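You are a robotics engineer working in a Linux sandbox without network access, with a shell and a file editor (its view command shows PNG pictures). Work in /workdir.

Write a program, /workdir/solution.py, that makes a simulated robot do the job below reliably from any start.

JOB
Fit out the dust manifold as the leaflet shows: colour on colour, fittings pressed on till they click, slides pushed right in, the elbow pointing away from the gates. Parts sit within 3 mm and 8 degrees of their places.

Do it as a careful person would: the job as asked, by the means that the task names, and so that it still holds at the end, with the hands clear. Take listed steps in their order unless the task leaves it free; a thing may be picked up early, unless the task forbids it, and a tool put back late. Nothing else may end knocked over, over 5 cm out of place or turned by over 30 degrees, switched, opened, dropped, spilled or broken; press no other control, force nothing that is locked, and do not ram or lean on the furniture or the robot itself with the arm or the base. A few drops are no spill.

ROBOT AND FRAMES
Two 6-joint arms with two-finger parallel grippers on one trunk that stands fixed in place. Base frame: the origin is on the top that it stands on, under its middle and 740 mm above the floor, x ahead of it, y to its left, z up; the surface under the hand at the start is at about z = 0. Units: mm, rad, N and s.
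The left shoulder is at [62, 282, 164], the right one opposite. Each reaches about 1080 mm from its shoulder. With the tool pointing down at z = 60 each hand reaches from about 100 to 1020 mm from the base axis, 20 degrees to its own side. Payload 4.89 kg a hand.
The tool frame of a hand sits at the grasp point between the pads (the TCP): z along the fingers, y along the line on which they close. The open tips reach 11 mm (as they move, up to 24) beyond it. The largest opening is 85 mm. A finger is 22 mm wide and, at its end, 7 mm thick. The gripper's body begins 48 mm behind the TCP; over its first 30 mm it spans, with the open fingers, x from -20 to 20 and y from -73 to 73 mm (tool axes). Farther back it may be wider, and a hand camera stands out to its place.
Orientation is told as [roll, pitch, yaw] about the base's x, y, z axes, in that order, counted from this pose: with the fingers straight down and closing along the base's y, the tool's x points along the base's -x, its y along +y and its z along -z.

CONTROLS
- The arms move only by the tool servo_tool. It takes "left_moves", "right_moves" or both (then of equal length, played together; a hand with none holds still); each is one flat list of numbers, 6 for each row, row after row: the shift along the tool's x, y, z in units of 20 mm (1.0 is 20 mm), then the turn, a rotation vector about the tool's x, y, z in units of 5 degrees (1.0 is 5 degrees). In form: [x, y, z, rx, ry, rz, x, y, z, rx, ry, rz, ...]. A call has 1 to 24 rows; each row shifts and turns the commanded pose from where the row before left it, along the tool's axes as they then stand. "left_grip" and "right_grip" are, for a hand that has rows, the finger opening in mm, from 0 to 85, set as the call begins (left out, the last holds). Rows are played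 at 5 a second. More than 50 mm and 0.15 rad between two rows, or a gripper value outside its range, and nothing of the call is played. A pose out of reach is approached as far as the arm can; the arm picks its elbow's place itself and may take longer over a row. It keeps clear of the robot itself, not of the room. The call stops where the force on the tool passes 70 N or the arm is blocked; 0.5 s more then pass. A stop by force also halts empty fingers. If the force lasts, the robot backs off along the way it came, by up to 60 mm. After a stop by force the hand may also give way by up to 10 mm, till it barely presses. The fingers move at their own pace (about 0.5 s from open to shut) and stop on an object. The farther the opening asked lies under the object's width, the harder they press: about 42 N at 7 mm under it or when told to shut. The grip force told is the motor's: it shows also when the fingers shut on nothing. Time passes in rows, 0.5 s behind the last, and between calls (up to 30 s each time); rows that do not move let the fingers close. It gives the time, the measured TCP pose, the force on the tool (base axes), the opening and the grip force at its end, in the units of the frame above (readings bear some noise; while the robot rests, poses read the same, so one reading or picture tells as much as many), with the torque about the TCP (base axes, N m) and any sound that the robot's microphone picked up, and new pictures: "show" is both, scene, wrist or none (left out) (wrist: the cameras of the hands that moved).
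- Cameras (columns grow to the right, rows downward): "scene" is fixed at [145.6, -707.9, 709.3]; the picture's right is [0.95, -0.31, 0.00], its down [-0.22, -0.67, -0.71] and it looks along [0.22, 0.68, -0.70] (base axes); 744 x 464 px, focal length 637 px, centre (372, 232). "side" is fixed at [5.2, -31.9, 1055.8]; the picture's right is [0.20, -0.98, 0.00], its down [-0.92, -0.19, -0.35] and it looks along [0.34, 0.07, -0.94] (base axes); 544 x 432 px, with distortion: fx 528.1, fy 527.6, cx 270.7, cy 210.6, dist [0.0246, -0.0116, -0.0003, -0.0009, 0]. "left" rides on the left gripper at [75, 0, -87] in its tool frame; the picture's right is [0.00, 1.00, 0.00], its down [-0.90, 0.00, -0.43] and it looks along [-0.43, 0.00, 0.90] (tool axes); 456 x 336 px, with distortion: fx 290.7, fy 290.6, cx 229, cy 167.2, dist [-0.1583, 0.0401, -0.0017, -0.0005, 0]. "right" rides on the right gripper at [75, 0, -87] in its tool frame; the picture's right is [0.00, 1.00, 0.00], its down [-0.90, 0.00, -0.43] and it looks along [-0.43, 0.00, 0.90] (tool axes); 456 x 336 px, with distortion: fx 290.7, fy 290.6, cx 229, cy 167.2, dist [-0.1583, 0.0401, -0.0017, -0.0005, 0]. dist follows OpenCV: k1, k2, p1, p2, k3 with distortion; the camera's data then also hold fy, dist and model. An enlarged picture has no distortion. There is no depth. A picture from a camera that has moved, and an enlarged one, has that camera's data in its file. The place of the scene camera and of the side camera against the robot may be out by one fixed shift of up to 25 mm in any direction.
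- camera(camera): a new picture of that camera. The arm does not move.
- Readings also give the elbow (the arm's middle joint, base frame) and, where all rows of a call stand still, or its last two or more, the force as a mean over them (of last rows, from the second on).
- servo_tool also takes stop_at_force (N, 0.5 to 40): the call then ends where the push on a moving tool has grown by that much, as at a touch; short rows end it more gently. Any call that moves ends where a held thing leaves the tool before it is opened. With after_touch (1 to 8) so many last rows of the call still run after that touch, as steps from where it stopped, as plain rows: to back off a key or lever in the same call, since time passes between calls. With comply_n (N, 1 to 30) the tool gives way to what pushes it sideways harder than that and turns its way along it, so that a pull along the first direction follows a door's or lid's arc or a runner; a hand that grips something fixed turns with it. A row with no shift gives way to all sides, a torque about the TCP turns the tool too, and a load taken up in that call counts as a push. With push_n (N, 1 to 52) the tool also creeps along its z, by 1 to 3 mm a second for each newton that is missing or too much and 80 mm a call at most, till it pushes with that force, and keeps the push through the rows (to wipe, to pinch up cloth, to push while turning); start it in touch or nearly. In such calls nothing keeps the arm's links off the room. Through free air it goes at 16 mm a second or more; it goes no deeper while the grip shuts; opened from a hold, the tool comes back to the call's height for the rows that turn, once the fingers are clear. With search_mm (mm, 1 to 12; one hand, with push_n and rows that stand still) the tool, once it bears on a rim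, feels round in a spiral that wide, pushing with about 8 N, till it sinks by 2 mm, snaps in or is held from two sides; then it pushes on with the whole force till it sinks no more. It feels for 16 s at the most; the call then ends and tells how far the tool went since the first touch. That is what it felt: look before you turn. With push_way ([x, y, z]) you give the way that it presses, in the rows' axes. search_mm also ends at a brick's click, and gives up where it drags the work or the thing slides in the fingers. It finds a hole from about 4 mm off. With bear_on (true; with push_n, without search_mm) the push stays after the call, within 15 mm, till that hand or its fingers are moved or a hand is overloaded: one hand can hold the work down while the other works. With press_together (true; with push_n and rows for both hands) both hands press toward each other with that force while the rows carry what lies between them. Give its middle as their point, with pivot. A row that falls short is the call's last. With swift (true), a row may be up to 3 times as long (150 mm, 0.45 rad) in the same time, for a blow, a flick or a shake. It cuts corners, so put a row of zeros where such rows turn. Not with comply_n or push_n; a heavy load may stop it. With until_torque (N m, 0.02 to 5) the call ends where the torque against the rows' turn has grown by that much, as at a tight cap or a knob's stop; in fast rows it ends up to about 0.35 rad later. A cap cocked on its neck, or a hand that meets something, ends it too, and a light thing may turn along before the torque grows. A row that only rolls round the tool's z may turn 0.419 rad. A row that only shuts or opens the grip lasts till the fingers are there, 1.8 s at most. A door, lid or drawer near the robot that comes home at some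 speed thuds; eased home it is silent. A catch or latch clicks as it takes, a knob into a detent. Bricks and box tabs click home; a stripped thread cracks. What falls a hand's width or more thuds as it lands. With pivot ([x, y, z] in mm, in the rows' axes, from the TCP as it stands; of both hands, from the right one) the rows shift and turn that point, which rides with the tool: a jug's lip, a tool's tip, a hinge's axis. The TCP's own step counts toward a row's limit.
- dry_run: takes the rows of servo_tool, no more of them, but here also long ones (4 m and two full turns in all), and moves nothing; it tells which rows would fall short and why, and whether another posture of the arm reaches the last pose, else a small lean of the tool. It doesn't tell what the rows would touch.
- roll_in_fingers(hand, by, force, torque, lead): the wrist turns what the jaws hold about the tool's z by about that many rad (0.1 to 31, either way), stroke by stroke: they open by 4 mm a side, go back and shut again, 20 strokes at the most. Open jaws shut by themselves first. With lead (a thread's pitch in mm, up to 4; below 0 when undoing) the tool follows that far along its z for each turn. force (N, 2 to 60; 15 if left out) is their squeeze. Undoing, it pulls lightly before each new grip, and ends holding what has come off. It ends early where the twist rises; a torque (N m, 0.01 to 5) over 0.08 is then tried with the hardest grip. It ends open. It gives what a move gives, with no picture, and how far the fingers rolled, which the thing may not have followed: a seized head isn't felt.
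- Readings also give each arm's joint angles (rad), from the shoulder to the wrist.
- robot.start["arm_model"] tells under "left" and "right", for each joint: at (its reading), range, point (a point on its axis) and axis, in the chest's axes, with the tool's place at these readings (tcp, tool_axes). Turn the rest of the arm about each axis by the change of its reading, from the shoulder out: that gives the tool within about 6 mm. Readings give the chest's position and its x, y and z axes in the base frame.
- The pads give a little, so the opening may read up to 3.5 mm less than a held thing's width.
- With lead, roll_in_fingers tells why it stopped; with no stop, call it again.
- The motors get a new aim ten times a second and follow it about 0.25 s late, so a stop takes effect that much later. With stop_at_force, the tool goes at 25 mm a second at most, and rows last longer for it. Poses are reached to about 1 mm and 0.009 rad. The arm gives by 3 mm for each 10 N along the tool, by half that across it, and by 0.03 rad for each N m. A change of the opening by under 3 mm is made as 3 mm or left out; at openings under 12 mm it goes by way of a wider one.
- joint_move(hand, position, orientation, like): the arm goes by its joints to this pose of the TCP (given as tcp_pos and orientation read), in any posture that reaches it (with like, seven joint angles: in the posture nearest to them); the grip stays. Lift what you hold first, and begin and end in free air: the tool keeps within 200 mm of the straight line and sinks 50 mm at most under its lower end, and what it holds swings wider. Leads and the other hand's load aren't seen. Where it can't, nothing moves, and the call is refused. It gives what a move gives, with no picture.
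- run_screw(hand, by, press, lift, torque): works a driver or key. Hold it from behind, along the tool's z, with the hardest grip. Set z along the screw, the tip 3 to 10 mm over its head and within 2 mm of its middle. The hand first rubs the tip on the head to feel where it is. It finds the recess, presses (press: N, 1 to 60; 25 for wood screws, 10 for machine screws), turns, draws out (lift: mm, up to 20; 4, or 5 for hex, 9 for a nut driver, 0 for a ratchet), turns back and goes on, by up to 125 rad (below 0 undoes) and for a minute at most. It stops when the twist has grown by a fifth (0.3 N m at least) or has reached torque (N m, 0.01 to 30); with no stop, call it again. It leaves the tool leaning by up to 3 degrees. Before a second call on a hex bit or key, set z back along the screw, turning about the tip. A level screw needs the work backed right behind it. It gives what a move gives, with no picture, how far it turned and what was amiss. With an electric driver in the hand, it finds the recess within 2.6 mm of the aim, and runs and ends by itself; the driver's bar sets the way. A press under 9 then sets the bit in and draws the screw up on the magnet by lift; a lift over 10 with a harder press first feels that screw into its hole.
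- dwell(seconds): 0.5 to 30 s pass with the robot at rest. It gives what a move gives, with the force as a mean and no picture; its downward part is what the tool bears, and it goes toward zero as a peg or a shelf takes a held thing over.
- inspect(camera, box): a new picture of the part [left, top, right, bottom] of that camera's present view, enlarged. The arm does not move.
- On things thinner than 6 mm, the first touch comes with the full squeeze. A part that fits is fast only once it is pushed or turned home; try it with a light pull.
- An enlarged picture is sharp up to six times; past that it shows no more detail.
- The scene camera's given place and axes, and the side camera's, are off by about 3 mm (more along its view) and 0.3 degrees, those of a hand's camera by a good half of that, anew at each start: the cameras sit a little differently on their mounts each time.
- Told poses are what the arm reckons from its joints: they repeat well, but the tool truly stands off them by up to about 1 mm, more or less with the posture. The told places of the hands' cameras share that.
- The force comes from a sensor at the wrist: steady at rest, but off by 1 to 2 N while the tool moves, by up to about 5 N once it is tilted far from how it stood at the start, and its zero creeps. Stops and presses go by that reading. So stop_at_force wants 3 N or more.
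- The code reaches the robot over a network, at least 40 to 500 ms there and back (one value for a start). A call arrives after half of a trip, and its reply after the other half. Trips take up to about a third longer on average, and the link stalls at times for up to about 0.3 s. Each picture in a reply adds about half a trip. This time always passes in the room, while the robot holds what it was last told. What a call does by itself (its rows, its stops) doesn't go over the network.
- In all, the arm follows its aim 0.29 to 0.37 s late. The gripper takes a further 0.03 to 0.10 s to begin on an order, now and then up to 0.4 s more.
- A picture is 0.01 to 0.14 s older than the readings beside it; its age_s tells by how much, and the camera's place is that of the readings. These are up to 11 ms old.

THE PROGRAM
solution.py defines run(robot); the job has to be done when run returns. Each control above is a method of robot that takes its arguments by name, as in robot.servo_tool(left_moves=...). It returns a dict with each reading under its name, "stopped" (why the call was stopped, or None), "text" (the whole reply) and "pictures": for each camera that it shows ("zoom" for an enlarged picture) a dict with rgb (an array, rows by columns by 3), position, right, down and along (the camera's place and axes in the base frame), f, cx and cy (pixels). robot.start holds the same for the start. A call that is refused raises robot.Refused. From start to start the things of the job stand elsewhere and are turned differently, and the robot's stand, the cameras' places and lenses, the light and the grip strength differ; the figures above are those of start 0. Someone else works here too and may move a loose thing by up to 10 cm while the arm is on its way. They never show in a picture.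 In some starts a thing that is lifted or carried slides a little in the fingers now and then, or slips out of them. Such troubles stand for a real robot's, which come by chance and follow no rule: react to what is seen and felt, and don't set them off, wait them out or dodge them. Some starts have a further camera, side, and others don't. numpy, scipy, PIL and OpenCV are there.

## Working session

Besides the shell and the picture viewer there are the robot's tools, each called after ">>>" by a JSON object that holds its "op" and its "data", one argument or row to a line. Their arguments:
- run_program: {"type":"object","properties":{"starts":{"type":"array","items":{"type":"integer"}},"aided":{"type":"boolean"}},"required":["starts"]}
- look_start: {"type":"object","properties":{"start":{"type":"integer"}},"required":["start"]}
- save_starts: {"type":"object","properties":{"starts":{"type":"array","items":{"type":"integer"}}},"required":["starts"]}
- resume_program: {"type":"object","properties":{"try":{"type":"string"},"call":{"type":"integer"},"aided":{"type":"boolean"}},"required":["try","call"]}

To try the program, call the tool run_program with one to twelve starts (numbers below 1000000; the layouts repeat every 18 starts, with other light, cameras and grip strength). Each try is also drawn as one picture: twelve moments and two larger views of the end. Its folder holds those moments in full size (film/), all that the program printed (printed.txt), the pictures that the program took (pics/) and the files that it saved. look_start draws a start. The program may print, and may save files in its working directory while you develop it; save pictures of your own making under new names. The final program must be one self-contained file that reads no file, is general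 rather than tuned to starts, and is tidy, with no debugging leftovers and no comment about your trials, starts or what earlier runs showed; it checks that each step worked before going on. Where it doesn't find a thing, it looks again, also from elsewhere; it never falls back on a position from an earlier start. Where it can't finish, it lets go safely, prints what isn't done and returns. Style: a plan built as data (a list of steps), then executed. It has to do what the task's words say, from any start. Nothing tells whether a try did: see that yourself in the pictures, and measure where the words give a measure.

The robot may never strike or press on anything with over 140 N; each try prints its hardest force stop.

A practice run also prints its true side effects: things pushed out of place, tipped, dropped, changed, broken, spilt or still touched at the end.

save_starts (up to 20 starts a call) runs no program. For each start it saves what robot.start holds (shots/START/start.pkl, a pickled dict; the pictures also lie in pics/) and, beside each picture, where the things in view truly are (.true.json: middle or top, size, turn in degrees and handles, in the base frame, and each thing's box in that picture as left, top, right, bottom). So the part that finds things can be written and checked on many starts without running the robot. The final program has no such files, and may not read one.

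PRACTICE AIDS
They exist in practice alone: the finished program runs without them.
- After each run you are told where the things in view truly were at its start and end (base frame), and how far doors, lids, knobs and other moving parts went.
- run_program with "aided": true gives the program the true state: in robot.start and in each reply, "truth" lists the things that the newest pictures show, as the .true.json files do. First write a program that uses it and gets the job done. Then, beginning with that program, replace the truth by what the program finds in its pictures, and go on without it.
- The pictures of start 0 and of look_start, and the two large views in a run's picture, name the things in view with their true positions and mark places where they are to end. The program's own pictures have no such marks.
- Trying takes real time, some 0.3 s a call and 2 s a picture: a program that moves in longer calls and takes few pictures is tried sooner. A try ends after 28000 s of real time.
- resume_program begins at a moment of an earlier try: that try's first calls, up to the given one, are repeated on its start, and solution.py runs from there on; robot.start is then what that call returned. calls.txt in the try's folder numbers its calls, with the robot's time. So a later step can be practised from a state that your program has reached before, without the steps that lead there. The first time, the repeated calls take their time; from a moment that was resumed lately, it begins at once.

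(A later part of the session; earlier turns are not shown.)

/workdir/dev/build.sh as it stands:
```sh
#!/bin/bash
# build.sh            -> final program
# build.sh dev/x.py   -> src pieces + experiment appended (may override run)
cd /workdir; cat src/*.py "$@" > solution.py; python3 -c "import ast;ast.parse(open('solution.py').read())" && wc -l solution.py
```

```bash
cd /workdir; cat src/30_picture.py src/40_search.py
```

```text
# ======================================================================================
# Pictures, and fitting shapes to their edges
# ======================================================================================

class Picture:
    """A picture without distortion. camera is its pose: x to the right, y down, z along the view."""

    def __init__(self, shot, forward=0.0):
        self.f, self.centre = float(shot["f"]), np.array([shot["cx"], shot["cy"]]) - 0.5
        rgb = np.asarray(shot["rgb"])
        if np.any(shot.get("dist", 0)):
            lens, plain = (np.array([[self.f, 0, self.centre[0]], [0, fy, self.centre[1]], [0, 0, 1]])
                           for fy in (shot["fy"], self.f))
            rgb = cv2.undistort(rgb, lens, np.asarray(shot["dist"], float), None, plain)
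        axes = np.column_stack([shot["right"], shot["down"], shot["along"]])
        self.camera = pose(Rotation.from_matrix(axes).as_matrix(), shot["position"]) @ shift(0, 0, forward)
        self.eye = self.camera[:3, 3]
        self.rgb, self.size = rgb.astype(np.float32), np.array(rgb.shape[1::-1])
        self.robot = np.full(rgb.shape[:2], np.inf, np.float32)   # depth of the robot, where it shows
        self.screen = self.robot                                  # the same with other things added
        self.smoothed = {}

    def project(self, points):
        """Pixels and depths of points."""
        p = (np.asarray(points, float) - self.eye) @ self.camera[:3, :3]
        depth = np.maximum(p[..., 2], 1.0)
        return self.centre + self.f * p[..., :2] / depth[..., None], depth

    def rays(self, pixels):
        """The lines of sight through pixels, for a depth of 1."""
        xy = (np.asarray(pixels, float) - self.centre) / self.f
        return np.concatenate([xy, np.ones_like(xy[..., :1])], -1) @ self.camera[:3, :3].T

    def at_height(self, pixels, z):
        """The points of the level z that show at these pixels."""
        rays = self.rays(pixels)
        return self.eye + rays * ((z - self.eye[2]) / np.minimum(rays[..., 2:], -0.05))

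    def smooth(self, sigma):
        sigma = max(0.7, round(sigma * 2) / 2)
        if sigma not in self.smoothed:
            self.smoothed[sigma] = cv2.GaussianBlur(self.rgb, (0, 0), sigma)
        return self.smoothed[sigma]

    def mark_robot(self, centres, radii):
        pixels, depths = self.project(centres)
        for k in np.argsort(radii - depths):
            if depths[k] > 1.3 * radii[k] and np.abs(pixels[k]).max() < 5000:
                size = self.f * (radii[k] + 1) * np.linalg.norm(centres[k] - self.eye) / depths[k] ** 2
                cv2.circle(self.robot, np.int32(pixels[k]), int(size + 1), float(depths[k] - radii[k]), -1)

    def screen_with(self, things, floor=0.0):
        """Let these things hide what lies behind them, as far as they rise over the floor."""
        rays = self.rays(np.moveaxis(np.mgrid[1.5:self.size[1]:4, 1.5:self.size[0]:4][::-1], 0, -1))
        lengths, nearest = np.linalg.norm(rays, axis=-1), np.full(rays.shape[:2], np.inf, np.float32)
        for thing in things:
            near = np.linalg.norm(np.cross(rays, thing.middle - self.eye), axis=-1) < (thing.kind.radius + 3) * lengths
            depths, gaps = np.zeros(near.sum()), 0
            for _ in range(14):
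                depths += gaps / lengths[near]
                gaps = np.minimum(thing.distance(self.eye + depths[:, None] * rays[near]) - 1, 500)
            met = (gaps < 1.5) & (self.eye[2] + depths * rays[near][:, 2] > floor)
            nearest[near] = np.minimum(nearest[near], np.where(met, depths + 5, np.inf))
        self.screen = np.minimum(self.robot, cv2.resize(nearest, tuple(self.size), interpolation=cv2.INTER_NEAREST))

    def shows(self, points):
        """Which points lie in the picture, and not behind its screen."""
        pixels, depths = self.project(points)
        inside = np.all((pixels >= 3) & (pixels < self.size - 3), axis=-1)
        u, v = np.moveaxis(np.where(inside[..., None], pixels, 0).astype(int), -1, 0)
        return inside & (depths < self.screen[v, u])

    def outline(self, shape, T, every=1):
        """Points and tangents, in the shape's frame, of its edges that show in the picture."""
        eye = apply(inverse(T), self.eye)
        points, tangents = shape.edge_points(eye)[::every], shape.edges[::every, 3:6]
        shown = self.shows(apply(T, points))
        shown[shown] = shape.shows(points[shown], eye)
        return points[shown], tangents[shown]

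    def match(self, T, outline, reach):
        """Look for an edge within reach (mm) to both sides of each outline point.

        Gives the points, the normals across edge and line of sight, how far along these the
        edge lies, and its strength from 0 to 1.
        """
        points, tangents = apply(T, outline[0]), outline[1] @ T[:3, :3].T
        normals = np.cross(unit(points - self.eye), tangents)
        keep = np.linalg.norm(normals, axis=1) > 0.25
        points, tangents, normals = points[keep], tangents[keep], unit(normals[keep])
        if not len(points):
            return points, normals, np.zeros(0), np.zeros(0)
        pixels, depths = self.project(points)
        along = unit(self.project(points + tangents)[0] - pixels)
        across = along[:, ::-1] * [-1, 1]
        scale = np.sum((self.project(points + normals)[0] - pixels) * across, 1)
        per_mm = self.f / np.median(depths)
        step = max(0.6, reach * per_mm / 9)
        count = int(np.ceil(reach * per_mm / step)) + 2
        ladder = np.arange(-count, count + 1) * step
        line = pixels[:, None] + across[:, None] * ladder[:, None]
        aside = along[:, None] * max(1.0, 0.6 * per_mm)
        profile = sum(sample(self.smooth(step * 0.9), line + k * aside) for k in (-1, 0, 1)) / 3
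        slope = np.linalg.norm(profile[:, 2:] - profile[:, :-2], axis=2) / (profile.mean((1, 2))[:, None] + 30)
        left, middle, right = slope[:, :-2], slope[:, 1:-1], slope[:, 2:]
        bulge = np.maximum(2 * middle - left - right, 1e-6)
        offsets = (ladder[2:-2] + step * 0.5 * (right - left) / bulge) / scale[:, None]
        strengths = np.where((middle >= left) & (middle > right), middle ** 2 / (middle ** 2 + 0.07 ** 2), 0)
        best = np.argmax(strengths * middle ** 0.25 * np.exp(-1.5 * np.minimum(np.abs(offsets) / reach, 5) ** 2), 1)
        pick = np.arange(len(points)), best
        return points, normals, np.where(strengths[pick] > 0, offsets[pick], 0), strengths[pick]


def sample(image, pixels):
    pixels = pixels.astype(np.float32)
    return cv2.remap(image, pixels[..., 0], pixels[..., 1], cv2.INTER_LINEAR, borderMode=cv2.BORDER_REPLICATE)


FREE = np.eye(6)
LEVEL, ON_TABLE = FREE[:, [0, 1, 2, 5]], FREE[:, [0, 1, 5]]
COARSE, FINE = (6, 4, 3, 2), (2, 1.4, 1, 0.7, 0.7)


def fit(picture, shape, T, reaches=COARSE + FINE, freedom=FREE, every=1):
    """Move pose T till the shape's outline lies on the picture's edges.

    The columns of freedom are the allowed motions (shift, then turn, in the base frame's axes).
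    """
    damping = freedom.T @ np.diag([1, 1, 1, 600, 600, 600]) @ freedom * 0.02
    for reach in reaches:
        outline = picture.outline(shape, T, every)
        for _ in range(2):
            points, normals, offsets, strengths = picture.match(T, outline, reach)
            if len(points) < 12:
                return T
            middle = points.mean(0)
            J = np.hstack([normals, np.cross(points - middle, normals)]) @ freedom
            move = np.zeros(J.shape[1])
            for width in (1.0, 0.5, 0.3):
                weights = strengths / (1 + ((offsets - J @ move) / (width * reach)) ** 2) ** 2
                move = np.linalg.solve(J.T @ (J * weights[:, None]) + damping * reach ** 2, J.T @ (weights * offsets))
            move = freedom @ move
            T = shift(move[:3]) @ about(middle, pose(twist(move[3:]))) @ T
    return T


def agreement(picture, shape, T, tolerance=0.5):
    """The share of the shape's outline that lies on edges, with weight on its worst direction."""
    tolerance = max(tolerance, 1.1 * np.linalg.norm(T[:3, 3] - picture.eye) / picture.f)
    _, normals, offsets, strengths = picture.match(T, picture.outline(shape, T), 2 * tolerance)
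    hits, flat = strengths * np.exp(-(offsets / tolerance) ** 2), normals @ picture.camera[:3, :2]
    shares = np.linalg.eigvals(np.linalg.solve(flat.T @ flat + 3 * np.eye(2), flat.T @ (flat * hits[:, None]))).real
    return 0.75 * shares.min() + 0.25 * shares.max()


def clutter(picture, shape, T):
    """Of the picture's edges within the shape's outline, the share that the shape does not explain."""
    pixels, depths = picture.project(apply(T, picture.outline(shape, T)[0]))
    if len(pixels) < 12:
        return 1.0
    per_mm = picture.f / np.median(depths)
    shades = np.uint8(np.clip(100 * np.log(picture.smooth(0.35 * per_mm) / 30 + 1), 0, 255))
    edges = (cv2.Canny(shades, 90 / per_mm, 180 / per_mm, L2gradient=True) > 0) & np.isinf(picture.screen)
    inside, explained = np.zeros((2, *edges.shape), np.uint8)
    cv2.fillConvexPoly(inside, cv2.convexHull(np.int32(pixels + 0.5)), 1)
    for pixel in np.int32(pixels + 0.5):
        cv2.circle(explained, pixel, round(1.5 * per_mm), 1, -1)
    return np.sum(edges & (inside > explained)) / (np.sum(edges & (inside + explained > 0)) + 20 * per_mm)


# ======================================================================================
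# Searching a picture for a thing
# ======================================================================================

def colour_shares(rgb):
    """How much each pixel is of each colour, from 0 to 1."""
    r, g, b = np.moveaxis(np.log(rgb + 4), -1, 0)
    warm, green = r - b, g - (r + b) / 2
    shares = {"red": np.clip(-green / 0.15 - 0.7, 0, 1) * (warm > 0.3),
              "yellow": np.clip(green / 0.15 - 1.5, 0, 1),
              "blue": np.clip(-warm / 0.25 - 1.3, 0, 1)}
    shares["any"], shares["board"] = np.ones_like(r), np.clip((0.25 - warm) / 0.15, 0, 1)
    shares["grey"] = np.clip(1 - sum(shares[colour] for colour in COLOURS), 0, 1) * np.clip((0.75 - warm) / 0.3, 0, 1)
    return shares


BINS = 8   # of edge directions


def edge_maps(picture, grid, pitch, colour):
    """The picture laid on a level grid: one map for each edge direction, and one of the colour."""
    pixels, depths = picture.project(grid)
    image = sample(picture.smooth(0.7 * pitch * picture.f / np.median(depths)), pixels)
    seen = picture.shows(grid)
    seen &= np.isinf(cv2.remap(picture.screen, *np.moveaxis(np.float32(pixels), -1, 0), cv2.INTER_NEAREST))
    scale = 8 * (cv2.blur(image.mean(2), (7, 7)) + 30)[..., None]
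    dx, dy = (cv2.Sobel(image, cv2.CV_32F, *order) / scale for order in ((1, 0), (0, 1)))
    double = np.sum((dx + 1j * dy) ** 2, 2)
    strength = np.abs(double) / (np.abs(double) + 0.035 ** 2) * cv2.erode(np.uint8(seen), np.ones((3, 3)))
    maps = []
    for k in range(BINS):
        facing = np.cos(np.angle(double) - 2 * np.pi * k / BINS)
        along = np.float32(strength * np.maximum(-facing, 0) ** 2)
        maps.append(cv2.GaussianBlur(cv2.dilate(along, np.ones((3, 3))), (0, 0), 1.0))
    maps = np.where(seen, np.maximum(maps - 0.4 * np.mean(maps, 0), 0), 0.12)
    return np.uint8(255 * maps[:, ::2, ::2]), np.float32(colour_shares(image)[colour] * seen)[::2, ::2]


def orientations(kind, tilt, count):
    """Rotations with the z axis up to tilt from the vertical; count sets how close they lie."""
    axes = [Z] + [axis for axis in directions(count) if angle_between(axis, Z) < tilt]
    spins = np.array([turn(Z, angle)[:3, :3] for angle in kind.spins])
    return np.concatenate([swing(Z, axis)[:3, :3] @ spins for axis in axes])


def search(picture, thing, rotations, around, reach, count=1, distinct=None):
    """The best matches of the thing's outline, as (score, pose). It rests as high as the point around."""
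    kind, side = thing.kind, 16
    small = kind.radius < 100
    pitch = 1.0 if small else 2.5
    heights = around[2] - np.min(rotations[:, 2] @ (kind.points - kind.middle).T, 1)
    level, tiles = np.median(heights), int(np.ceil(reach / (side * pitch)))
    border = int(0.8 * kind.radius / pitch)
    steps = (np.arange(2 * (tiles * side + 2 * border)) - tiles * side - 2 * border) * pitch
    grid = np.stack(np.broadcast_arrays(around[0] + steps, around[1] + steps[:, None], level), -1)
    maps, colour = edge_maps(picture, grid, pitch, thing.colour)
    colour = np.minimum(cv2.GaussianBlur(colour, (0, 0), 0.2 * kind.radius / pitch) / 0.5, 1)
    windows = np.lib.stride_tricks.sliding_window_view(maps, (side, side), (1, 2))
    found = []
    for row, column in itertools.product(border + side * np.arange(tiles), repeat=2):
        tint = colour[row:row + side, column:column + side]
        if tint.max() < 0.5:
            continue
        middles = grid[2 * row + side, 2 * column + side] + (heights - level)[:, None] * Z
        views = np.argmax(np.einsum("ni,nij->nj", picture.eye - middles, rotations) @ VIEWS.T, 1)
        local = np.array([kind.template(view) for view in views])
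        points = (local[..., :3] - kind.middle) @ rotations.transpose(0, 2, 1) + middles[:, None] - picture.eye
        ends = points + local[..., 3:] @ rotations.transpose(0, 2, 1)
        points, ends = (picture.eye[:2] + p[..., :2] * (level - picture.eye[2]) / np.minimum(p[..., 2:], -20)
                        for p in (points, ends))
        bins = np.round(np.arctan2(*(ends - points).T[::-1]).T / np.pi * BINS).astype(int) % BINS
        cells = np.round((points - grid[0, 0, :2]) / (2 * pitch) - side / 2).astype(int)
        cells = np.clip(cells, 0, windows.shape[1] - 1)
        scores = windows[bins, cells[..., 1], cells[..., 0]].sum(1, dtype=np.uint16) * (tint / 255 / local.shape[1])
        scores = scores.reshape(len(rotations), -1)
        for k in np.argsort(-scores.max(1))[:60]:
            v, u = divmod(scores[k].argmax(), side)
            middle = middles[k] + 2 * pitch * np.array([u - side / 2, v - side / 2, 0])
            found.append((scores[k].max(), pose(rotations[k], middle) @ shift(-kind.middle)))
    best = []
    for score, T in sorted(found, key=lambda match: -match[0]):
        if len(best) < count and all(distinct(T, other) for _, other in best):
            best.append((score, T))
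    return best


def rest_gap(world, thing, T):
    """How far a thing in pose T would float over the table and the other things; below 0, sink in."""
    return world.things_distance(apply(T, thing.kind.points), (thing,)).min()


def merit(world, picture, thing, T):
    """How well a loose thing in pose T explains the picture, less how unlikely that pose is."""
    kind, gap = thing.kind, rest_gap(world, thing, T)
    in_sight = min(1, picture.shows(apply(T, kind.points)).mean() / 0.75)
    leaning = np.interp(tilt_of(T), [0, 15, 26, 40], [0, 0.045, 0.045, 0.1]) * (kind is not ELBOW)
    floating = 0.02 * max(0, -3 - gap, gap - (20 if kind is SLIDE else 12))
    unexplained = max(0, clutter(picture, kind.shape, T) - (0.25 if kind is GATE else 0.15))
    return in_sight * agreement(picture, kind.shape, T) - leaning - floating - unexplained


def recognise(world, picture, thing, around):
    """The pose, resting near a point, that explains the picture best, as (merit, pose)."""
    kind, reach = thing.kind, 32 if thing.kind is ELBOW else 16

    def best_of(poses, count):
        return sorted(((merit(world, picture, thing, T), T) for T in poses), key=lambda match: -match[0])[:count]

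    rotations = orientations(kind, 181, 120) if thing.tumbled else orientations(kind, 26, 300)
    matches = search(picture, thing, rotations, around, reach, 12, lambda A, B: kind.difference(A, B) > 5)
    matches += search(picture, thing, orientations(kind, 0, 1), around, reach)
    poses = [fit(picture, kind.shape, T, (3, 2), LEVEL, every=2) for _, T in matches]
    poses = [T for _, T in best_of([fit(picture, kind.shape, T, (2.5, 1.8, 1.2), every=2) for T in poses], 4)]
    if kind is ELBOW:
        poses += [fit(picture, kind.shape, T @ ELBOW_SWAP, (4, 3, 2), every=2) for T in poses[:2]]
    return (best_of([fit(picture, kind.shape, T, FINE[1:]) for T in poses], 1) or [(0, None)])[0]


def search_leaflet(picture):
    """The pose by the wall in which the sheet is most plainly paler than what lies around it: (score, pose)."""
    paleness = np.log(picture.smooth(1)[..., 2] + 4)
    edges = LEAFLET.shape.edges[::3]
    outward = np.cross(edges[:, 3:6], LEAFLET_FACE[:3, 2])
    places = np.array([shift(x, y, 0) for x in range(400, 600, 5) for y in range(-220, 180, 8)])
    poses = np.concatenate([places @ turn(Z, yaw) for yaw in LEAFLET.spins])
    inner, outer = (placed(poses, edges[:, :3] + side * outward) for side in (-6, 6))
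    contrast = sample(paleness, picture.project(inner)[0]) - sample(paleness, picture.project(outer)[0])
    scores = np.mean(np.clip(contrast / 0.2, -1, 1) * (picture.shows(inner) & picture.shows(outer)), 1)
    return scores.max(), fit(picture, LEAFLET.shape, poses[scores.argmax()], (5, 4, 3, 2), ON_TABLE)


def lettering(picture, T):
    """How strongly letters show on the front face of a gate in pose T; None if that face is not in sight."""
    x, z = np.meshgrid(np.arange(-19, 19.1, 0.5), np.arange(4, 9.1))
    band = apply(T, np.stack([x, np.full_like(x, -28), z], -1))
    if -T[:3, 1] @ unit(picture.eye - band.mean((0, 1))) < 0.22 or picture.shows(band).mean() < 0.95:
        return None
    rows = np.log(sample(picture.smooth(1), picture.project(band)[0]) + 10)
    ripple = np.linalg.norm(cv2.GaussianBlur(rows, (5, 3), 0) - cv2.GaussianBlur(rows, (17, 3), 0), axis=2)
    return np.median(ripple[:, 8:-8].mean(0))


def colour_share(picture, points, colour):
    """How much of a colour shows at these points."""
    points = points[picture.shows(points)]
    if not len(points):
        return 0.0
    return colour_shares(sample(picture.smooth(1), picture.project(points[None])[0]))[colour].mean()


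def spigot_colours(picture, T):
    """The colours of the front row of spigots of a base in pose T, or None if they are not plain to see."""
    a = np.radians(np.arange(0, 360, 10))
    rim = np.stack([16.4 * np.cos(a), FRONT_ROW + 16.4 * np.sin(a), np.full_like(a, BASE_TOP + 12)], 1)
    shares = [{colour: colour_share(picture, apply(T, rim + x * X), colour) for colour in COLOURS} for x in SPIGOT_X]
    order = max(itertools.permutations(COLOURS), key=lambda order: sum(map(dict.get, shares, order)))
    return order if np.median(list(map(dict.get, shares, order))) > 0.3 else None
```

```bash
cd /workdir; dev/build.sh; cp solution.py dev/sol_run028.py; export OMP_NUM_THREADS=1; time python3 -c "import solution; print('ok')"
```

```text
1993 solution.py
ok
real	0m1.227s
user	0m1.027s
sys	0m0.099s
```

>>> {"op": "run_program", "data": {
  "starts": [111,113,122,124,108,109,115,119,120,121,123,125]
}}

```text
start 111: the program ran to its end; ended at 603 s after 389 calls; force stops 0; side effects: none; picture: runs/029_start111/film.png
truly, at the start (base frame, mm): manifold base middle [337.0, -68.0, 37.0], turned -92.0 degrees; gate slide middle [244.0, -301.0, 29.0], turned -88.0 degrees; gate slide middle [331.0, -297.0, 29.0], turned -88.0 degrees; gate slide middle [419.0, -294.0, 29.0], turned -88.0 degrees; red blast gate middle [315.0, 239.0, 29.0], turned -65.0 degrees; red hose cuff middle [419.0, 322.0, 31.0], turned 81.0 degrees; yellow blast gate middle [448.0, 167.0, 29.0], turned 158.0 degrees; yellow hose cuff middle [187.0, 281.0, 31.0], turned 7.0 degrees; blue blast gate middle [213.0, 154.0, 29.0], turned -93.0 degrees; blue hose cuff middle [410.0, 251.0, 34.0], turned 5.0 degrees; outlet elbow middle [413.0, -358.0, 29.0], turned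 -63.0 degrees; blanking cap middle [267.0, -374.0, 18.0], turned 53.0 degrees; blanking cap middle [336.0, -387.0, 18.0], turned -88.0 degrees; leaflet middle [596.0, -67.0, 133.0], turned -90.0 degrees; slide board middle [334.0, -342.0, 9.0], turned -88.0 degrees; gate board middle [325.0, 220.0, 5.0], turned -90.0 degrees
truly, at the end (base frame, mm): manifold base middle [337.0, -68.0, 37.0], turned -92.0 degrees; gate slide middle [291.0, -66.0, 90.0], turned -92.0 degrees; gate slide middle [294.0, 24.0, 90.0], turned -92.0 degrees; gate slide middle [287.0, -156.0, 90.0], turned -92.0 degrees; red blast gate middle [304.0, 23.0, 82.0], turned -92.0 degrees; red hose cuff middle [304.0, 23.0, 114.0], turned -27.0 degrees; yellow blast gate middle [301.0, -66.0, 82.0], turned -92.0 degrees; yellow hose cuff middle [301.0, -66.0, 114.0], turned 58.0 degrees; blue blast gate middle [298.0, -156.0, 82.0], turned -92.0 degrees; blue hose cuff middle [298.0, -156.0, 114.0], turned -37.0 degrees; outlet elbow middle [395.0, -70.0, 96.0], turned -91.0 degrees; blanking cap middle [382.0, -159.0, 71.0], turned 11.0 degrees; blanking cap middle [388.0, 20.0, 71.0], turned -60.0 degrees; slide board middle [334.0, -342.0, 9.0], turned -88.0 degrees
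elbow: the elbow is not where it was

start 113: the program ran to its end; ended at 654 s after 397 calls; force stops 0; side effects: none; picture: runs/029_start113/film.png
truly, at the start (base frame, mm): manifold base middle [347.0, -5.0, 37.0], turned -165.0 degrees; gate slide middle [287.0, -265.0, 29.0], turned -90.0 degrees; gate slide middle [384.0, -194.0, 12.0], turned -93.0 degrees; gate slide middle [479.0, -264.0, 29.0], turned -42.0 degrees; red blast gate middle [375.0, 225.0, 29.0], turned -90.0 degrees; red hose cuff middle [304.0, 327.0, 34.0], turned -15.0 degrees; yellow blast gate middle [490.0, 179.0, 27.0], turned 141.0 degrees; yellow hose cuff middle [171.0, 330.0, 25.0], turned 73.0 degrees; blue blast gate middle [276.0, 184.0, 29.0], turned 50.0 degrees; blue hose cuff middle [473.0, 297.0, 34.0], turned -125.0 degrees; outlet elbow middle [518.0, -334.0, 25.0], turned 111.0 degrees; blanking cap middle [305.0, -208.0, 15.0], turned -180.0 degrees; blanking cap middle [320.0, -343.0, 18.0], turned -157.0 degrees; leaflet middle [657.0, 7.0, 133.0], turned -90.0 degrees; slide board middle [375.0, -310.0, 9.0], turned -90.0 degrees; gate board middle [375.0, 270.0, 5.0], turned -90.0 degrees
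truly, at the end (base frame, mm): manifold base middle [347.0, -6.0, 37.0], turned -165.0 degrees; gate slide middle [249.0, 17.0, 90.0], turned -166.0 degrees; gate slide middle [422.0, 62.0, 90.0], turned -166.0 degrees; gate slide middle [336.0, 39.0, 90.0], turned -166.0 degrees; red blast gate middle [425.0, 52.0, 82.0], turned -165.0 degrees; red hose cuff middle [425.0, 52.0, 114.0], turned -64.0 degrees; yellow blast gate middle [338.0, 29.0, 82.0], turned -166.0 degrees; yellow hose cuff middle [338.0, 29.0, 114.0], turned 24.0 degrees; blue blast gate middle [251.0, 7.0, 82.0], turned -165.0 degrees; blue hose cuff middle [251.0, 7.0, 114.0], turned -154.0 degrees; outlet elbow middle [361.0, -62.0, 96.0], turned -168.0 degrees; blanking cap middle [446.0, -29.0, 71.0], turned 176.0 degrees; blanking cap middle [272.0, -75.0, 71.0], turned -113.0 degrees; slide board middle [375.0, -310.0, 9.0], turned -90.0 degrees
red gate: the red gate slipped out of the fingers

start 122: the program ran to its end; ended at 574 s after 371 calls; force stops 0; side effects: none; picture: runs/029_start122/film.png
truly, at the start (base frame, mm): manifold base middle [299.0, -97.0, 37.0], turned -11.0 degrees; gate slide middle [258.0, -350.0, 29.0], turned -97.0 degrees; gate slide middle [344.0, -358.0, 29.0], turned 55.0 degrees; gate slide middle [433.0, -370.0, 29.0], turned -97.0 degrees; red blast gate middle [325.0, 125.0, 29.0], turned -90.0 degrees; red hose cuff middle [408.0, 253.0, 34.0], turned 39.0 degrees; yellow blast gate middle [461.0, 138.0, 27.0], turned -109.0 degrees; yellow hose cuff middle [97.0, 146.0, 25.0], turned 24.0 degrees; blue blast gate middle [204.0, 74.0, 26.0], turned 123.0 degrees; blue hose cuff middle [271.0, 251.0, 34.0],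 turned -36.0 degrees; outlet elbow middle [462.0, -479.0, 28.0], turned -19.0 degrees; blanking cap middle [248.0, -439.0, 18.0], turned -97.0 degrees; blanking cap middle [336.0, -449.0, 18.0], turned -97.0 degrees; leaflet middle [606.0, -103.0, 133.0], turned -89.0 degrees; gate board middle [325.0, 170.0, 5.0], turned -90.0 degrees; slide board middle [341.0, -405.0, 9.0], turned -97.0 degrees
truly, at the end (base frame, mm): manifold base middle [299.0, -96.0, 37.0], turned -11.0 degrees; gate slide middle [201.0, -124.0, 90.0], turned -12.0 degrees; gate slide middle [378.0, -159.0, 90.0], turned -11.0 degrees; gate slide middle [290.0, -142.0, 90.0], turned -12.0 degrees; red blast gate middle [204.0, -114.0, 82.0], turned -12.0 degrees; red hose cuff middle [204.0, -114.0, 114.0], turned -3.0 degrees; yellow blast gate middle [292.0, -131.0, 82.0], turned -11.0 degrees; yellow hose cuff middle [292.0, -131.0, 114.0], turned -4.0 degrees; blue blast gate middle [380.0, -149.0, 82.0], turned -12.0 degrees; blue hose cuff middle [380.0, -149.0, 114.0], turned -66.0 degrees; outlet elbow middle [311.0, -39.0, 96.0], turned -13.0 degrees; blanking cap middle [397.0, -67.0, 71.0], turned -34.0 degrees; blanking cap middle [221.0, -31.0, 71.0], turned -10.0 degrees; slide board middle [341.0, -405.0, 9.0], turned -97.0 degrees

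start 124: the program ran to its end; ended at 619 s after 375 calls; force stops 0; side effects: none; picture: runs/029_start124/film.png
truly, at the start (base frame, mm): manifold base middle [364.0, -15.0, 37.0], turned -118.0 degrees; gate slide middle [283.0, -252.0, 29.0], turned -97.0 degrees; gate slide middle [385.0, -239.0, 26.0], turned -63.0 degrees; gate slide middle [503.0, -267.0, 19.0], turned 3.0 degrees; red blast gate middle [375.0, 225.0, 29.0], turned -90.0 degrees; red hose cuff middle [461.0, 379.0, 30.0], turned -17.0 degrees; yellow blast gate middle [463.0, 225.0, 29.0], turned -90.0 degrees; yellow hose cuff middle [123.0, 185.0, 25.0], turned -51.0 degrees; blue blast gate middle [285.0, 247.0, 29.0], turned 95.0 degrees; blue hose cuff middle [300.0, 346.0, 34.0], turned 85.0 degrees; outlet elbow middle [453.0, -367.0, 30.0], turned -55.0 degrees; blanking cap middle [273.0, -341.0, 18.0], turned -97.0 degrees; blanking cap middle [363.0, -323.0, 18.0], turned 101.0 degrees; slide board middle [365.0, -307.0, 9.0], turned -97.0 degrees; gate board middle [375.0, 270.0, 5.0], turned -90.0 degrees; leaflet middle [648.0, 19.0, 133.0], turned -93.0 degrees
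truly, at the end (base frame, mm): manifold base middle [364.0, -15.0, 37.0], turned -118.0 degrees; gate slide middle [281.0, -73.0, 90.0], turned -118.0 degrees; gate slide middle [366.0, 86.0, 90.0], turned -118.0 degrees; gate slide middle [324.0, 7.0, 90.0], turned -118.0 degrees; red blast gate middle [375.0, 82.0, 82.0], turned -118.0 degrees; red hose cuff middle [375.0, 82.0, 114.0], turned -101.0 degrees; yellow blast gate middle [333.0, 2.0, 82.0], turned -118.0 degrees; yellow hose cuff middle [333.0, 2.0, 114.0], turned -34.0 degrees; blue blast gate middle [290.0, -77.0, 82.0], turned -118.0 degrees; blue hose cuff middle [290.0, -77.0, 114.0], turned 86.0 degrees; outlet elbow middle [415.0, -42.0, 96.0], turned -118.0 degrees; blanking cap middle [364.0, -117.0, 71.0], turned -51.0 degrees; blanking cap middle [449.0, 42.0, 71.0], turned 127.0 degrees; slide board middle [365.0, -307.0, 9.0], turned -97.0 degrees

start 108: the program ran to its end; ended at 663 s after 364 calls; force stops 0; side effects: none; picture: runs/029_start108/film.png
truly, at the start (base frame, mm): manifold base middle [292.0, 65.0, 37.0], turned 172.0 degrees; gate slide middle [233.0, -235.0, 29.0], turned 174.0 degrees; gate slide middle [315.0, -221.0, 29.0], turned -92.0 degrees; gate slide middle [403.0, -224.0, 29.0], turned -92.0 degrees; red blast gate middle [338.0, 324.0, 29.0], turned 11.0 degrees; red hose cuff middle [465.0, 360.0, 30.0], turned -4.0 degrees; yellow blast gate middle [424.0, 214.0, 25.0], turned -93.0 degrees; yellow hose cuff middle [181.0, 378.0, 30.0], turned -60.0 degrees; blue blast gate middle [218.0, 214.0, 25.0], turned -3.0 degrees; blue hose cuff middle [378.0, 406.0, 34.0], turned -36.0 degrees; outlet elbow middle [430.0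, -343.0, 29.0], turned -9.0 degrees; blanking cap middle [224.0, -307.0, 18.0], turned -92.0 degrees; blanking cap middle [312.0, -163.0, 15.0], turned -94.0 degrees; leaflet middle [584.0, 50.0, 133.0], turned -86.0 degrees; slide board middle [314.0, -266.0, 9.0], turned -92.0 degrees; gate board middle [325.0, 320.0, 5.0], turned -90.0 degrees
truly, at the end (base frame, mm): manifold base middle [292.0, 64.0, 37.0], turned 172.0 degrees; gate slide middle [388.0, 98.0, 90.0], turned 172.0 degrees; gate slide middle [298.0, 110.0, 90.0], turned 172.0 degrees; gate slide middle [209.0, 122.0, 90.0], turned 173.0 degrees; red blast gate middle [386.0, 88.0, 82.0], turned 173.0 degrees; red hose cuff middle [386.0, 88.0, 114.0], turned -58.0 degrees; yellow blast gate middle [297.0, 100.0, 82.0], turned 172.0 degrees; yellow hose cuff middle [297.0, 100.0, 114.0], turned -116.0 degrees; blue blast gate middle [208.0, 112.0, 82.0], turned 173.0 degrees; blue hose cuff middle [208.0, 112.0, 114.0], turned -74.0 degrees; outlet elbow middle [284.0, 7.0, 96.0], turned 172.0 degrees; blanking cap middle [197.0, 29.0, 71.0], turned -147.0 degrees; blanking cap middle [375.0, 5.0, 71.0], turned -81.0 degrees; gate board middle [325.0, 320.0, 5.0], turned -90.0 degrees

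start 109: the program ran to its end; ended at 664 s after 387 calls; force stops 0; side effects: none; picture: runs/029_start109/film.png
truly, at the start (base frame, mm): manifold base middle [261.0, -15.0, 37.0], turned -86.0 degrees; gate slide middle [186.0, -238.0, 29.0], turned -97.0 degrees; gate slide middle [274.0, -249.0, 29.0], turned -97.0 degrees; gate slide middle [361.0, -260.0, 29.0], turned -97.0 degrees; red blast gate middle [285.0, 225.0, 29.0], turned -94.0 degrees; red hose cuff middle [371.0, 342.0, 34.0], turned 79.0 degrees; yellow blast gate middle [394.0, 215.0, 29.0], turned 102.0 degrees; yellow hose cuff middle [107.0, 285.0, 25.0], turned 20.0 degrees; blue blast gate middle [163.0, 212.0, 29.0], turned 41.0 degrees; blue hose cuff middle [279.0, 359.0, 34.0], turned -13.0 degrees; outlet elbow middle [358.0, -406.0, 27.0], turned -62.0 degrees; blanking cap middle [200.0, -306.0, 18.0], turned -108.0 degrees; blanking cap middle [263.0, -339.0, 18.0], turned -97.0 degrees; leaflet middle [542.0, -13.0, 133.0], turned -90.0 degrees; slide board middle [269.0, -294.0, 9.0], turned -97.0 degrees; gate board middle [288.0, 270.0, 5.0], turned -94.0 degrees
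truly, at the end (base frame, mm): manifold base middle [262.0, -15.0, 37.0], turned -86.0 degrees; gate slide middle [209.0, 71.0, 90.0], turned -86.0 degrees; gate slide middle [215.0, -19.0, 90.0], turned -86.0 degrees; gate slide middle [222.0, -108.0, 90.0], turned -86.0 degrees; red blast gate middle [219.0, 72.0, 82.0], turned -86.0 degrees; red hose cuff middle [219.0, 72.0, 114.0], turned 10.0 degrees; yellow blast gate middle [226.0, -18.0, 82.0], turned -86.0 degrees; yellow hose cuff middle [226.0, -18.0, 114.0], turned 129.0 degrees; blue blast gate middle [232.0, -108.0, 82.0], turned -86.0 degrees; blue hose cuff middle [232.0, -108.0, 114.0], turned 7.0 degrees; outlet elbow middle [319.0, -11.0, 96.0], turned -85.0 degrees; blanking cap middle [316.0, -101.0, 71.0], turned -74.0 degrees; blanking cap middle [303.0, 78.0, 71.0], turned -137.0 degrees

start 115: the program ran to its end; ended at 544 s after 355 calls; force stops 0; side effects: none; picture: runs/029_start115/film.png
truly, at the start (base frame, mm): manifold base middle [243.0, 8.0, 37.0], turned -146.0 degrees; gate slide middle [187.0, -215.0, 29.0], turned -90.0 degrees; gate slide middle [298.0, -203.0, 29.0], turned -132.0 degrees; gate slide middle [396.0, -205.0, 23.0], turned 97.0 degrees; red blast gate middle [278.0, 280.0, 29.0], turned -86.0 degrees; red hose cuff middle [415.0, 374.0, 30.0], turned -80.0 degrees; yellow blast gate middle [366.0, 286.0, 29.0], turned -86.0 degrees; yellow hose cuff middle [42.0, 290.0, 25.0], turned 29.0 degrees; blue blast gate middle [188.0, 233.0, 29.0], turned -91.0 degrees; blue hose cuff middle [328.0, 381.0, 34.0], turned 138.0 degrees; outlet elbow middle [390.0, -296.0, 29.0], turned -102.0 degrees; blanking cap middle [193.0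, -275.0, 18.0], turned -79.0 degrees; blanking cap middle [275.0, -305.0, 18.0], turned -90.0 degrees; leaflet middle [549.0, 76.0, 133.0], turned -90.0 degrees; slide board middle [275.0, -260.0, 9.0], turned -90.0 degrees; gate board middle [276.0, 325.0, 5.0], turned -86.0 degrees
truly, at the end (base frame, mm): manifold base middle [243.0, 8.0, 37.0], turned -146.0 degrees; gate slide middle [291.0, 96.0, 90.0], turned -146.0 degrees; gate slide middle [142.0, -5.0, 90.0], turned -146.0 degrees; gate slide middle [217.0, 46.0, 90.0], turned -146.0 degrees; red blast gate middle [297.0, 88.0, 82.0], turned -146.0 degrees; red hose cuff middle [297.0, 88.0, 114.0], turned -172.0 degrees; yellow blast gate middle [223.0, 38.0, 82.0], turned -146.0 degrees; yellow hose cuff middle [223.0, 38.0, 114.0], turned 38.0 degrees; blue blast gate middle [148.0, -13.0, 82.0], turned -146.0 degrees; blue hose cuff middle [148.0, -13.0, 114.0], turned 127.0 degrees; outlet elbow middle [275.0, -40.0, 96.0], turned -147.0 degrees; blanking cap middle [344.0, 19.0, 71.0], turned 5.0 degrees; blanking cap middle [195.0, -82.0, 71.0], turned -24.0 degrees; gate board middle [276.0, 325.0, 5.0], turned -86.0 degrees

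start 119: the program ran to its end; ended at 813 s after 503 calls; force stops 0; side effects: none; picture: runs/029_start119/film.png
truly, at the start (base frame, mm): manifold base middle [402.0, 14.0, 37.0], turned -74.0 degrees; gate slide middle [287.0, -215.0, 29.0], turned -90.0 degrees; gate slide middle [375.0, -215.0, 29.0], turned -90.0 degrees; gate slide middle [463.0, -215.0, 29.0], turned -90.0 degrees; red blast gate middle [341.0, 296.0, 29.0], turned -179.0 degrees; red hose cuff middle [504.0, 414.0, 29.0], turned -150.0 degrees; yellow blast gate middle [516.0, 303.0, 25.0], turned -93.0 degrees; yellow hose cuff middle [234.0, 341.0, 30.0], turned 41.0 degrees; blue blast gate middle [254.0, 238.0, 27.0], turned -175.0 degrees; blue hose cuff middle [429.0, 377.0, 34.0], turned -147.0 degrees; outlet elbow middle [459.0, -367.0, 24.0], turned 11.0 degrees; blanking cap middle [287.0, -305.0, 18.0], turned -90.0 degrees; blanking cap middle [375.0, -305.0, 18.0], turned -90.0 degrees; leaflet middle [648.0, 17.0, 133.0], turned -92.0 degrees; slide board middle [375.0, -260.0, 9.0], turned -90.0 degrees; gate board middle [375.0, 320.0, 5.0], turned -90.0 degrees
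truly, at the end (base frame, mm): manifold base middle [402.0, 14.0, 37.0], turned -74.0 degrees; gate slide middle [358.0, 1.0, 90.0], turned -74.0 degrees; gate slide middle [382.0, -86.0, 90.0], turned -74.0 degrees; gate slide middle [333.0, 87.0, 90.0], turned -75.0 degrees; red blast gate middle [343.0, 90.0, 82.0], turned -75.0 degrees; red hose cuff middle [343.0, 90.0, 114.0], turned -176.0 degrees; yellow blast gate middle [367.0, 4.0, 82.0], turned -74.0 degrees; yellow hose cuff middle [367.0, 4.0, 114.0], turned 94.0 degrees; blue blast gate middle [392.0, -83.0, 82.0], turned -74.0 degrees; blue hose cuff middle [392.0, -83.0, 114.0], turned 171.0 degrees; outlet elbow middle [458.0, 29.0, 96.0], turned -75.0 degrees; blanking cap middle [473.0, -60.0, 71.0], turned -76.0 degrees; blanking cap middle [424.0, 113.0, 71.0], turned -59.0 degrees; gate board middle [375.0, 320.0, 5.0], turned -90.0 degrees
red cuff: the left hand did not arrive: stopped in row 3 (left hand): the held thing left the tool; the commanded pose is now the measured one
yellow cuff: the yellow cuff is not where it was
blue cuff: the left hand did not arrive: stopped in row 3 (left hand): the held thing left the tool; the commanded pose is now the measured one
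blue cuff: the left hand did not arrive: stopped in row 3 (left hand): the held thing left the tool; the commanded pose is now the measured one
blue cuff: the left hand did not arrive: stopped in row 3 (left hand): the held thing left the tool; the commanded pose is now the measured one
blue cuff: the left hand did not arrive: stopped in row 3 (left hand): the held thing left the tool; the commanded pose is now the measured one
blue cuff: the left hand did not arrive: stopped in row 3 (left hand): the held thing left the tool; the commanded pose is now the measured one
blue cuff: the left hand did not arrive: stopped in row 3 (left hand): the held thing left the tool; the commanded pose is now the measured one
blue cuff: the left hand did not arrive: stopped in row 3 (left hand): the held thing left the tool; the commanded pose is now the measured one

start 120: the program ran to its end; ended at 670 s after 405 calls; force stops 0; side effects: none; picture: runs/029_start120/film.png
truly, at the start (base frame, mm): manifold base middle [288.0, 22.0, 37.0], turned 11.0 degrees; gate slide middle [230.0, -265.0, 29.0], turned 134.0 degrees; gate slide middle [331.0, -213.0, 22.0], turned 24.0 degrees; gate slide middle [447.0, -213.0, 22.0], turned -39.0 degrees; red blast gate middle [334.0, 220.0, 29.0], turned -94.0 degrees; red hose cuff middle [452.0, 336.0, 34.0], turned -69.0 degrees; yellow blast gate middle [422.0, 213.0, 29.0], turned -94.0 degrees; yellow hose cuff middle [135.0, 296.0, 25.0], turned 115.0 degrees; blue blast gate middle [238.0, 244.0, 29.0], turned -86.0 degrees; blue hose cuff middle [343.0, 342.0, 34.0], turned 2.0 degrees; outlet elbow middle [456.0, -390.0, 26.0], turned -64.0 degrees; blanking cap middle [246.0, -351.0, 18.0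], turned -86.0 degrees; blanking cap middle [333.0, -345.0, 18.0], turned -86.0 degrees; leaflet middle [595.0, -20.0, 133.0], turned -90.0 degrees; gate board middle [337.0, 265.0, 5.0], turned -94.0 degrees; slide board middle [330.0, -300.0, 9.0], turned -86.0 degrees
truly, at the end (base frame, mm): manifold base middle [288.0, 21.0, 37.0], turned 11.0 degrees; gate slide middle [385.0, -7.0, 90.0], turned 11.0 degrees; gate slide middle [208.0, -41.0, 90.0], turned 11.0 degrees; gate slide middle [296.0, -24.0, 90.0], turned 11.0 degrees; red blast gate middle [206.0, -31.0, 82.0], turned 11.0 degrees; red hose cuff middle [206.0, -31.0, 114.0], turned -110.0 degrees; yellow blast gate middle [294.0, -14.0, 82.0], turned 11.0 degrees; yellow hose cuff middle [294.0, -14.0, 114.0], turned 128.0 degrees; blue blast gate middle [383.0, 3.0, 82.0], turned 11.0 degrees; blue hose cuff middle [383.0, 3.0, 114.0], turned -50.0 degrees; outlet elbow middle [277.0, 78.0, 96.0], turned 11.0 degrees; blanking cap middle [367.0, 86.0, 71.0], turned -15.0 degrees; blanking cap middle [190.0, 51.0, 71.0], turned -49.0 degrees; slide board middle [330.0, -300.0, 9.0], turned -86.0 degrees
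elbow: the elbow is not in its place

start 121: the program ran to its end; ended at 680 s after 438 calls; force stops 0; side effects: none; picture: runs/029_start121/film.png
truly, at the start (base frame, mm): manifold base middle [327.0, -94.0, 37.0], turned -83.0 degrees; gate slide middle [237.0, -315.0, 29.0], turned -90.0 degrees; gate slide middle [325.0, -315.0, 29.0], turned -90.0 degrees; gate slide middle [413.0, -315.0, 29.0], turned -90.0 degrees; red blast gate middle [325.0, 175.0, 29.0], turned -90.0 degrees; red hose cuff middle [462.0, 252.0, 31.0], turned 120.0 degrees; yellow blast gate middle [422.0, 149.0, 29.0], turned -55.0 degrees; yellow hose cuff middle [141.0, 283.0, 25.0], turned -36.0 degrees; blue blast gate middle [224.0, 136.0, 29.0], turned -29.0 degrees; blue hose cuff middle [278.0, 324.0, 30.0], turned 89.0 degrees; outlet elbow middle [484.0, -415.0, 23.0], turned -25.0 degrees; blanking cap middle [260.0, -398.0, 18.0], turned -94.0 degrees; blanking cap middle [325.0, -405.0, 18.0], turned -90.0 degrees; leaflet middle [598.0, -119.0, 133.0], turned -88.0 degrees; gate board middle [325.0, 220.0, 5.0], turned -90.0 degrees; slide board middle [325.0, -360.0, 9.0], turned -90.0 degrees
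truly, at the end (base frame, mm): manifold base middle [327.0, -94.0, 37.0], turned -83.0 degrees; gate slide middle [270.0, -10.0, 90.0], turned -83.0 degrees; gate slide middle [281.0, -100.0, 90.0], turned -83.0 degrees; gate slide middle [293.0, -189.0, 90.0], turned -83.0 degrees; red blast gate middle [280.0, -9.0, 82.0], turned -83.0 degrees; red hose cuff middle [280.0, -9.0, 114.0], turned 81.0 degrees; yellow blast gate middle [291.0, -98.0, 82.0], turned -83.0 degrees; yellow hose cuff middle [291.0, -98.0, 114.0], turned -103.0 degrees; blue blast gate middle [303.0, -187.0, 82.0], turned -83.0 degrees; blue hose cuff middle [303.0, -187.0, 114.0], turned -33.0 degrees; outlet elbow middle [386.0, -83.0, 97.0], turned -79.0 degrees; blanking cap middle [386.0, -177.0, 71.0], turned -133.0 degrees; blanking cap middle [364.0, 2.0, 71.0], turned -62.0 degrees; slide board middle [325.0, -360.0, 9.0], turned -90.0 degrees
blue cuff: the fingers did not close on the blue cuff
blue cuff: the blue cuff is not where it was
elbow: the elbow is not in its place

start 123: the program ran to its end; ended at 608 s after 389 calls; force stops 0; side effects: none; picture: runs/029_start123/film.png
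truly, at the start (base frame, mm): manifold base middle [304.0, -85.0, 37.0], turned -77.0 degrees; gate slide middle [187.0, -315.0, 29.0], turned -90.0 degrees; gate slide middle [275.0, -315.0, 29.0], turned -90.0 degrees; gate slide middle [363.0, -315.0, 29.0], turned -90.0 degrees; red blast gate middle [274.0, 188.0, 29.0], turned 32.0 degrees; red hose cuff middle [348.0, 282.0, 34.0], turned 145.0 degrees; yellow blast gate middle [396.0, 175.0, 29.0], turned 161.0 degrees; yellow hose cuff middle [-19.0, 185.0, 25.0], turned -87.0 degrees; blue blast gate middle [173.0, 148.0, 29.0], turned -178.0 degrees; blue hose cuff middle [275.0, 265.0, 34.0], turned -90.0 degrees; outlet elbow middle [439.0, -448.0, 25.0], turned 4.0 degrees; blanking cap middle [229.0, -386.0, 18.0], turned -53.0 degrees; blanking cap middle [316.0, -401.0, 18.0], turned 170.0 degrees; leaflet middle [542.0, -123.0, 133.0], turned -92.0 degrees; slide board middle [275.0, -360.0, 9.0], turned -90.0 degrees; gate board middle [275.0, 220.0, 5.0], turned -90.0 degrees
truly, at the end (base frame, mm): manifold base middle [304.0, -84.0, 37.0], turned -77.0 degrees; gate slide middle [278.0, -182.0, 90.0], turned -78.0 degrees; gate slide middle [239.0, -6.0, 90.0], turned -77.0 degrees; gate slide middle [259.0, -94.0, 90.0], turned -77.0 degrees; red blast gate middle [249.0, -4.0, 82.0], turned -77.0 degrees; red hose cuff middle [249.0, -4.0, 114.0], turned 95.0 degrees; yellow blast gate middle [269.0, -92.0, 82.0], turned -77.0 degrees; yellow hose cuff middle [269.0, -92.0, 114.0], turned -62.0 degrees; blue blast gate middle [288.0, -180.0, 82.0], turned -78.0 degrees; blue hose cuff middle [288.0, -180.0, 114.0], turned -139.0 degrees; outlet elbow middle [361.0, -72.0, 96.0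], turned -77.0 degrees; blanking cap middle [370.0, -162.0, 71.0], turned -35.0 degrees; blanking cap middle [331.0, 14.0, 71.0], turned -154.0 degrees; slide board middle [275.0, -360.0, 9.0], turned -90.0 degrees
left cap: the cap 2 slipped out of the fingers

start 125: the program ran to its end; ended at 605 s after 366 calls; force stops 0; side effects: none; picture: runs/029_start125/film.png
truly, at the start (base frame, mm): manifold base middle [244.0, -51.0, 37.0], turned 177.0 degrees; gate slide middle [187.0, -315.0, 29.0], turned -90.0 degrees; gate slide middle [276.0, -254.0, 17.0], turned -92.0 degrees; gate slide middle [399.0, -288.0, 22.0], turned 94.0 degrees; red blast gate middle [294.0, 144.0, 29.0], turned 44.0 degrees; red hose cuff middle [355.0, 245.0, 34.0], turned -2.0 degrees; yellow blast gate middle [388.0, 134.0, 27.0], turned -4.0 degrees; yellow hose cuff middle [56.0, 166.0, 25.0], turned 130.0 degrees; blue blast gate middle [184.0, 148.0, 29.0], turned -7.0 degrees; blue hose cuff middle [357.0, 326.0, 30.0], turned -117.0 degrees; outlet elbow middle [407.0, -444.0, 27.0], turned -2.0 degrees; blanking cap middle [205.0, -396.0, 18.0], turned -122.0 degrees; blanking cap middle [275.0, -405.0, 18.0], turned -90.0 degrees; leaflet middle [559.0, -97.0, 133.0], turned -90.0 degrees; slide board middle [275.0, -360.0, 9.0], turned -90.0 degrees; gate board middle [275.0, 220.0, 5.0], turned -90.0 degrees
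truly, at the end (base frame, mm): manifold base middle [244.0, -51.0, 37.0], turned 177.0 degrees; gate slide middle [155.0, -1.0, 90.0], turned 177.0 degrees; gate slide middle [335.0, -10.0, 90.0], turned 178.0 degrees; gate slide middle [246.0, -5.0, 90.0], turned 177.0 degrees; red blast gate middle [335.0, -20.0, 82.0], turned 177.0 degrees; red hose cuff middle [335.0, -20.0, 114.0], turned -62.0 degrees; yellow blast gate middle [245.0, -15.0, 82.0], turned 177.0 degrees; yellow hose cuff middle [245.0, -15.0, 114.0], turned 140.0 degrees; blue blast gate middle [155.0, -11.0, 82.0], turned 177.0 degrees; blue hose cuff middle [155.0, -11.0, 114.0], turned -132.0 degrees; outlet elbow middle [240.0, -109.0, 96.0], turned 175.0 degrees; blanking cap middle [151.0, -95.0, 71.0], turned -95.0 degrees; blanking cap middle [331.0, -104.0, 71.0], turned -28.0 degrees; slide board middle [275.0, -360.0, 9.0], turned -90.0 degrees
```

```bash
cd /workdir; ls runs/029_start119 runs/029_start121; ls runs/029_start119/pics | wc -l; tail -n 150 runs/029_start119/calls.txt | cut -c1-200
```

```text
runs/029_start119:
calls.txt
film
film.png
pics
printed.txt
solution.py

runs/029_start121:
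calls.txt
film
film.png
pics
printed.txt
solution.py
282
354 567.0 s servo_tool
355 568.8 s servo_tool
356 570.6 s servo_tool
357 572.2 s servo_tool
358 573.5 s servo_tool
359 575.0 s servo_tool
360 575.2 s inspect
361 578.5 s servo_tool
362 578.6 s inspect
363 581.0 s servo_tool
364 583.4 s servo_tool
365 585.2 s servo_tool
366 586.8 s servo_tool
367 586.9 s inspect
368 590.8 s servo_tool
369 590.9 s inspect
370 591.3 s inspect
371 593.0 s servo_tool
372 594.7 s servo_tool
373 594.9 s inspect
374 596.3 s servo_tool
375 597.3 s servo_tool
376 600.3 s servo_tool
377 602.1 s servo_tool
378 604.0 s servo_tool
379 605.7 s servo_tool
380 607.4 s servo_tool
381 608.5 s servo_tool
382 610.3 s servo_tool
383 610.5 s inspect
384 612.2 s servo_tool
385 613.4 s servo_tool
386 615.2 s servo_tool
387 618.0 s servo_tool
388 619.9 s servo_tool
389 622.3 s servo_tool
390 623.9 s servo_tool
391 625.0 s servo_tool
392 627.2 s dwell
393 629.1 s servo_tool
394 629.3 s inspect
395 631.1 s servo_tool
396 632.9 s servo_tool
397 635.8 s servo_tool
398 637.6 s servo_tool
399 639.4 s servo_tool
400 641.9 s servo_tool
401 643.7 s servo_tool
402 645.3 s servo_tool
403 646.5 s servo_tool
404 648.7 s dwell
405 650.4 s servo_tool
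406 650.6 s inspect
407 652.5 s servo_tool
408 654.2 s servo_tool
409 657.2 s servo_tool
410 659.7 s servo_tool
411 661.4 s servo_tool
412 663.2 s servo_tool
413 665.0 s servo_tool
414 666.6 s servo_tool
415 667.7 s servo_tool
416 669.8 s dwell
417 673.0 s servo_tool
418 674.7 s servo_tool
419 674.9 s inspect
420 676.6 s servo_tool
421 678.4 s servo_tool
422 681.4 s servo_tool
423 683.2 s servo_tool
424 685.0 s servo_tool
425 687.5 s servo_tool
426 689.3 s servo_tool
427 690.9 s servo_tool
428 692.0 s servo_tool
429 694.2 s dwell
430 696.0 s servo_tool
431 696.2 s inspect
432 698.0 s servo_tool
433 699.8 s servo_tool
434 702.6 s servo_tool
435 704.4 s servo_tool
436 707.0 s servo_tool
437 708.8 s servo_tool
438 710.6 s servo_tool
439 712.2 s servo_tool
440 713.3 s servo_tool
441 715.4 s dwell
442 717.1 s servo_tool
443 717.3 s inspect
444 719.1 s servo_tool
445 720.9 s servo_tool
446 723.8 s servo_tool
447 726.4 s servo_tool
448 728.2 s servo_tool
449 730.0 s servo_tool
450 731.8 s servo_tool
451 733.4 s servo_tool
452 734.4 s servo_tool
453 736.6 s dwell
454 738.3 s servo_tool
455 738.4 s inspect
456 740.2 s servo_tool
457 742.0 s servo_tool
458 744.8 s servo_tool
459 746.6 s servo_tool
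460 749.0 s servo_tool
461 750.8 s servo_tool
462 752.7 s servo_tool
463 754.2 s servo_tool
464 755.3 s servo_tool
465 757.5 s dwell
466 759.2 s servo_tool
467 759.4 s inspect
468 761.2 s servo_tool
469 763.0 s servo_tool
470 765.9 s servo_tool
471 767.7 s servo_tool
472 770.1 s servo_tool
473 771.9 s servo_tool
474 773.8 s servo_tool
475 775.5 s servo_tool
476 777.2 s servo_tool
477 777.4 s inspect
478 780.0 s servo_tool
479 780.1 s inspect
480 782.6 s servo_tool
481 782.8 s inspect
482 784.6 s servo_tool
483 784.8 s inspect
484 787.3 s servo_tool
485 787.4 s inspect
486 789.4 s servo_tool
487 789.5 s inspect
488 791.6 s servo_tool
489 791.8 s inspect
490 794.1 s servo_tool
491 794.3 s inspect
492 796.1 s servo_tool
493 796.2 s inspect
494 798.2 s servo_tool
495 798.4 s inspect
496 801.0 s servo_tool
497 801.1 s inspect
498 803.1 s servo_tool
499 803.3 s inspect
500 805.4 s servo_tool
501 805.5 s inspect
502 810.9 s servo_tool
503 813.1 s servo_tool
```

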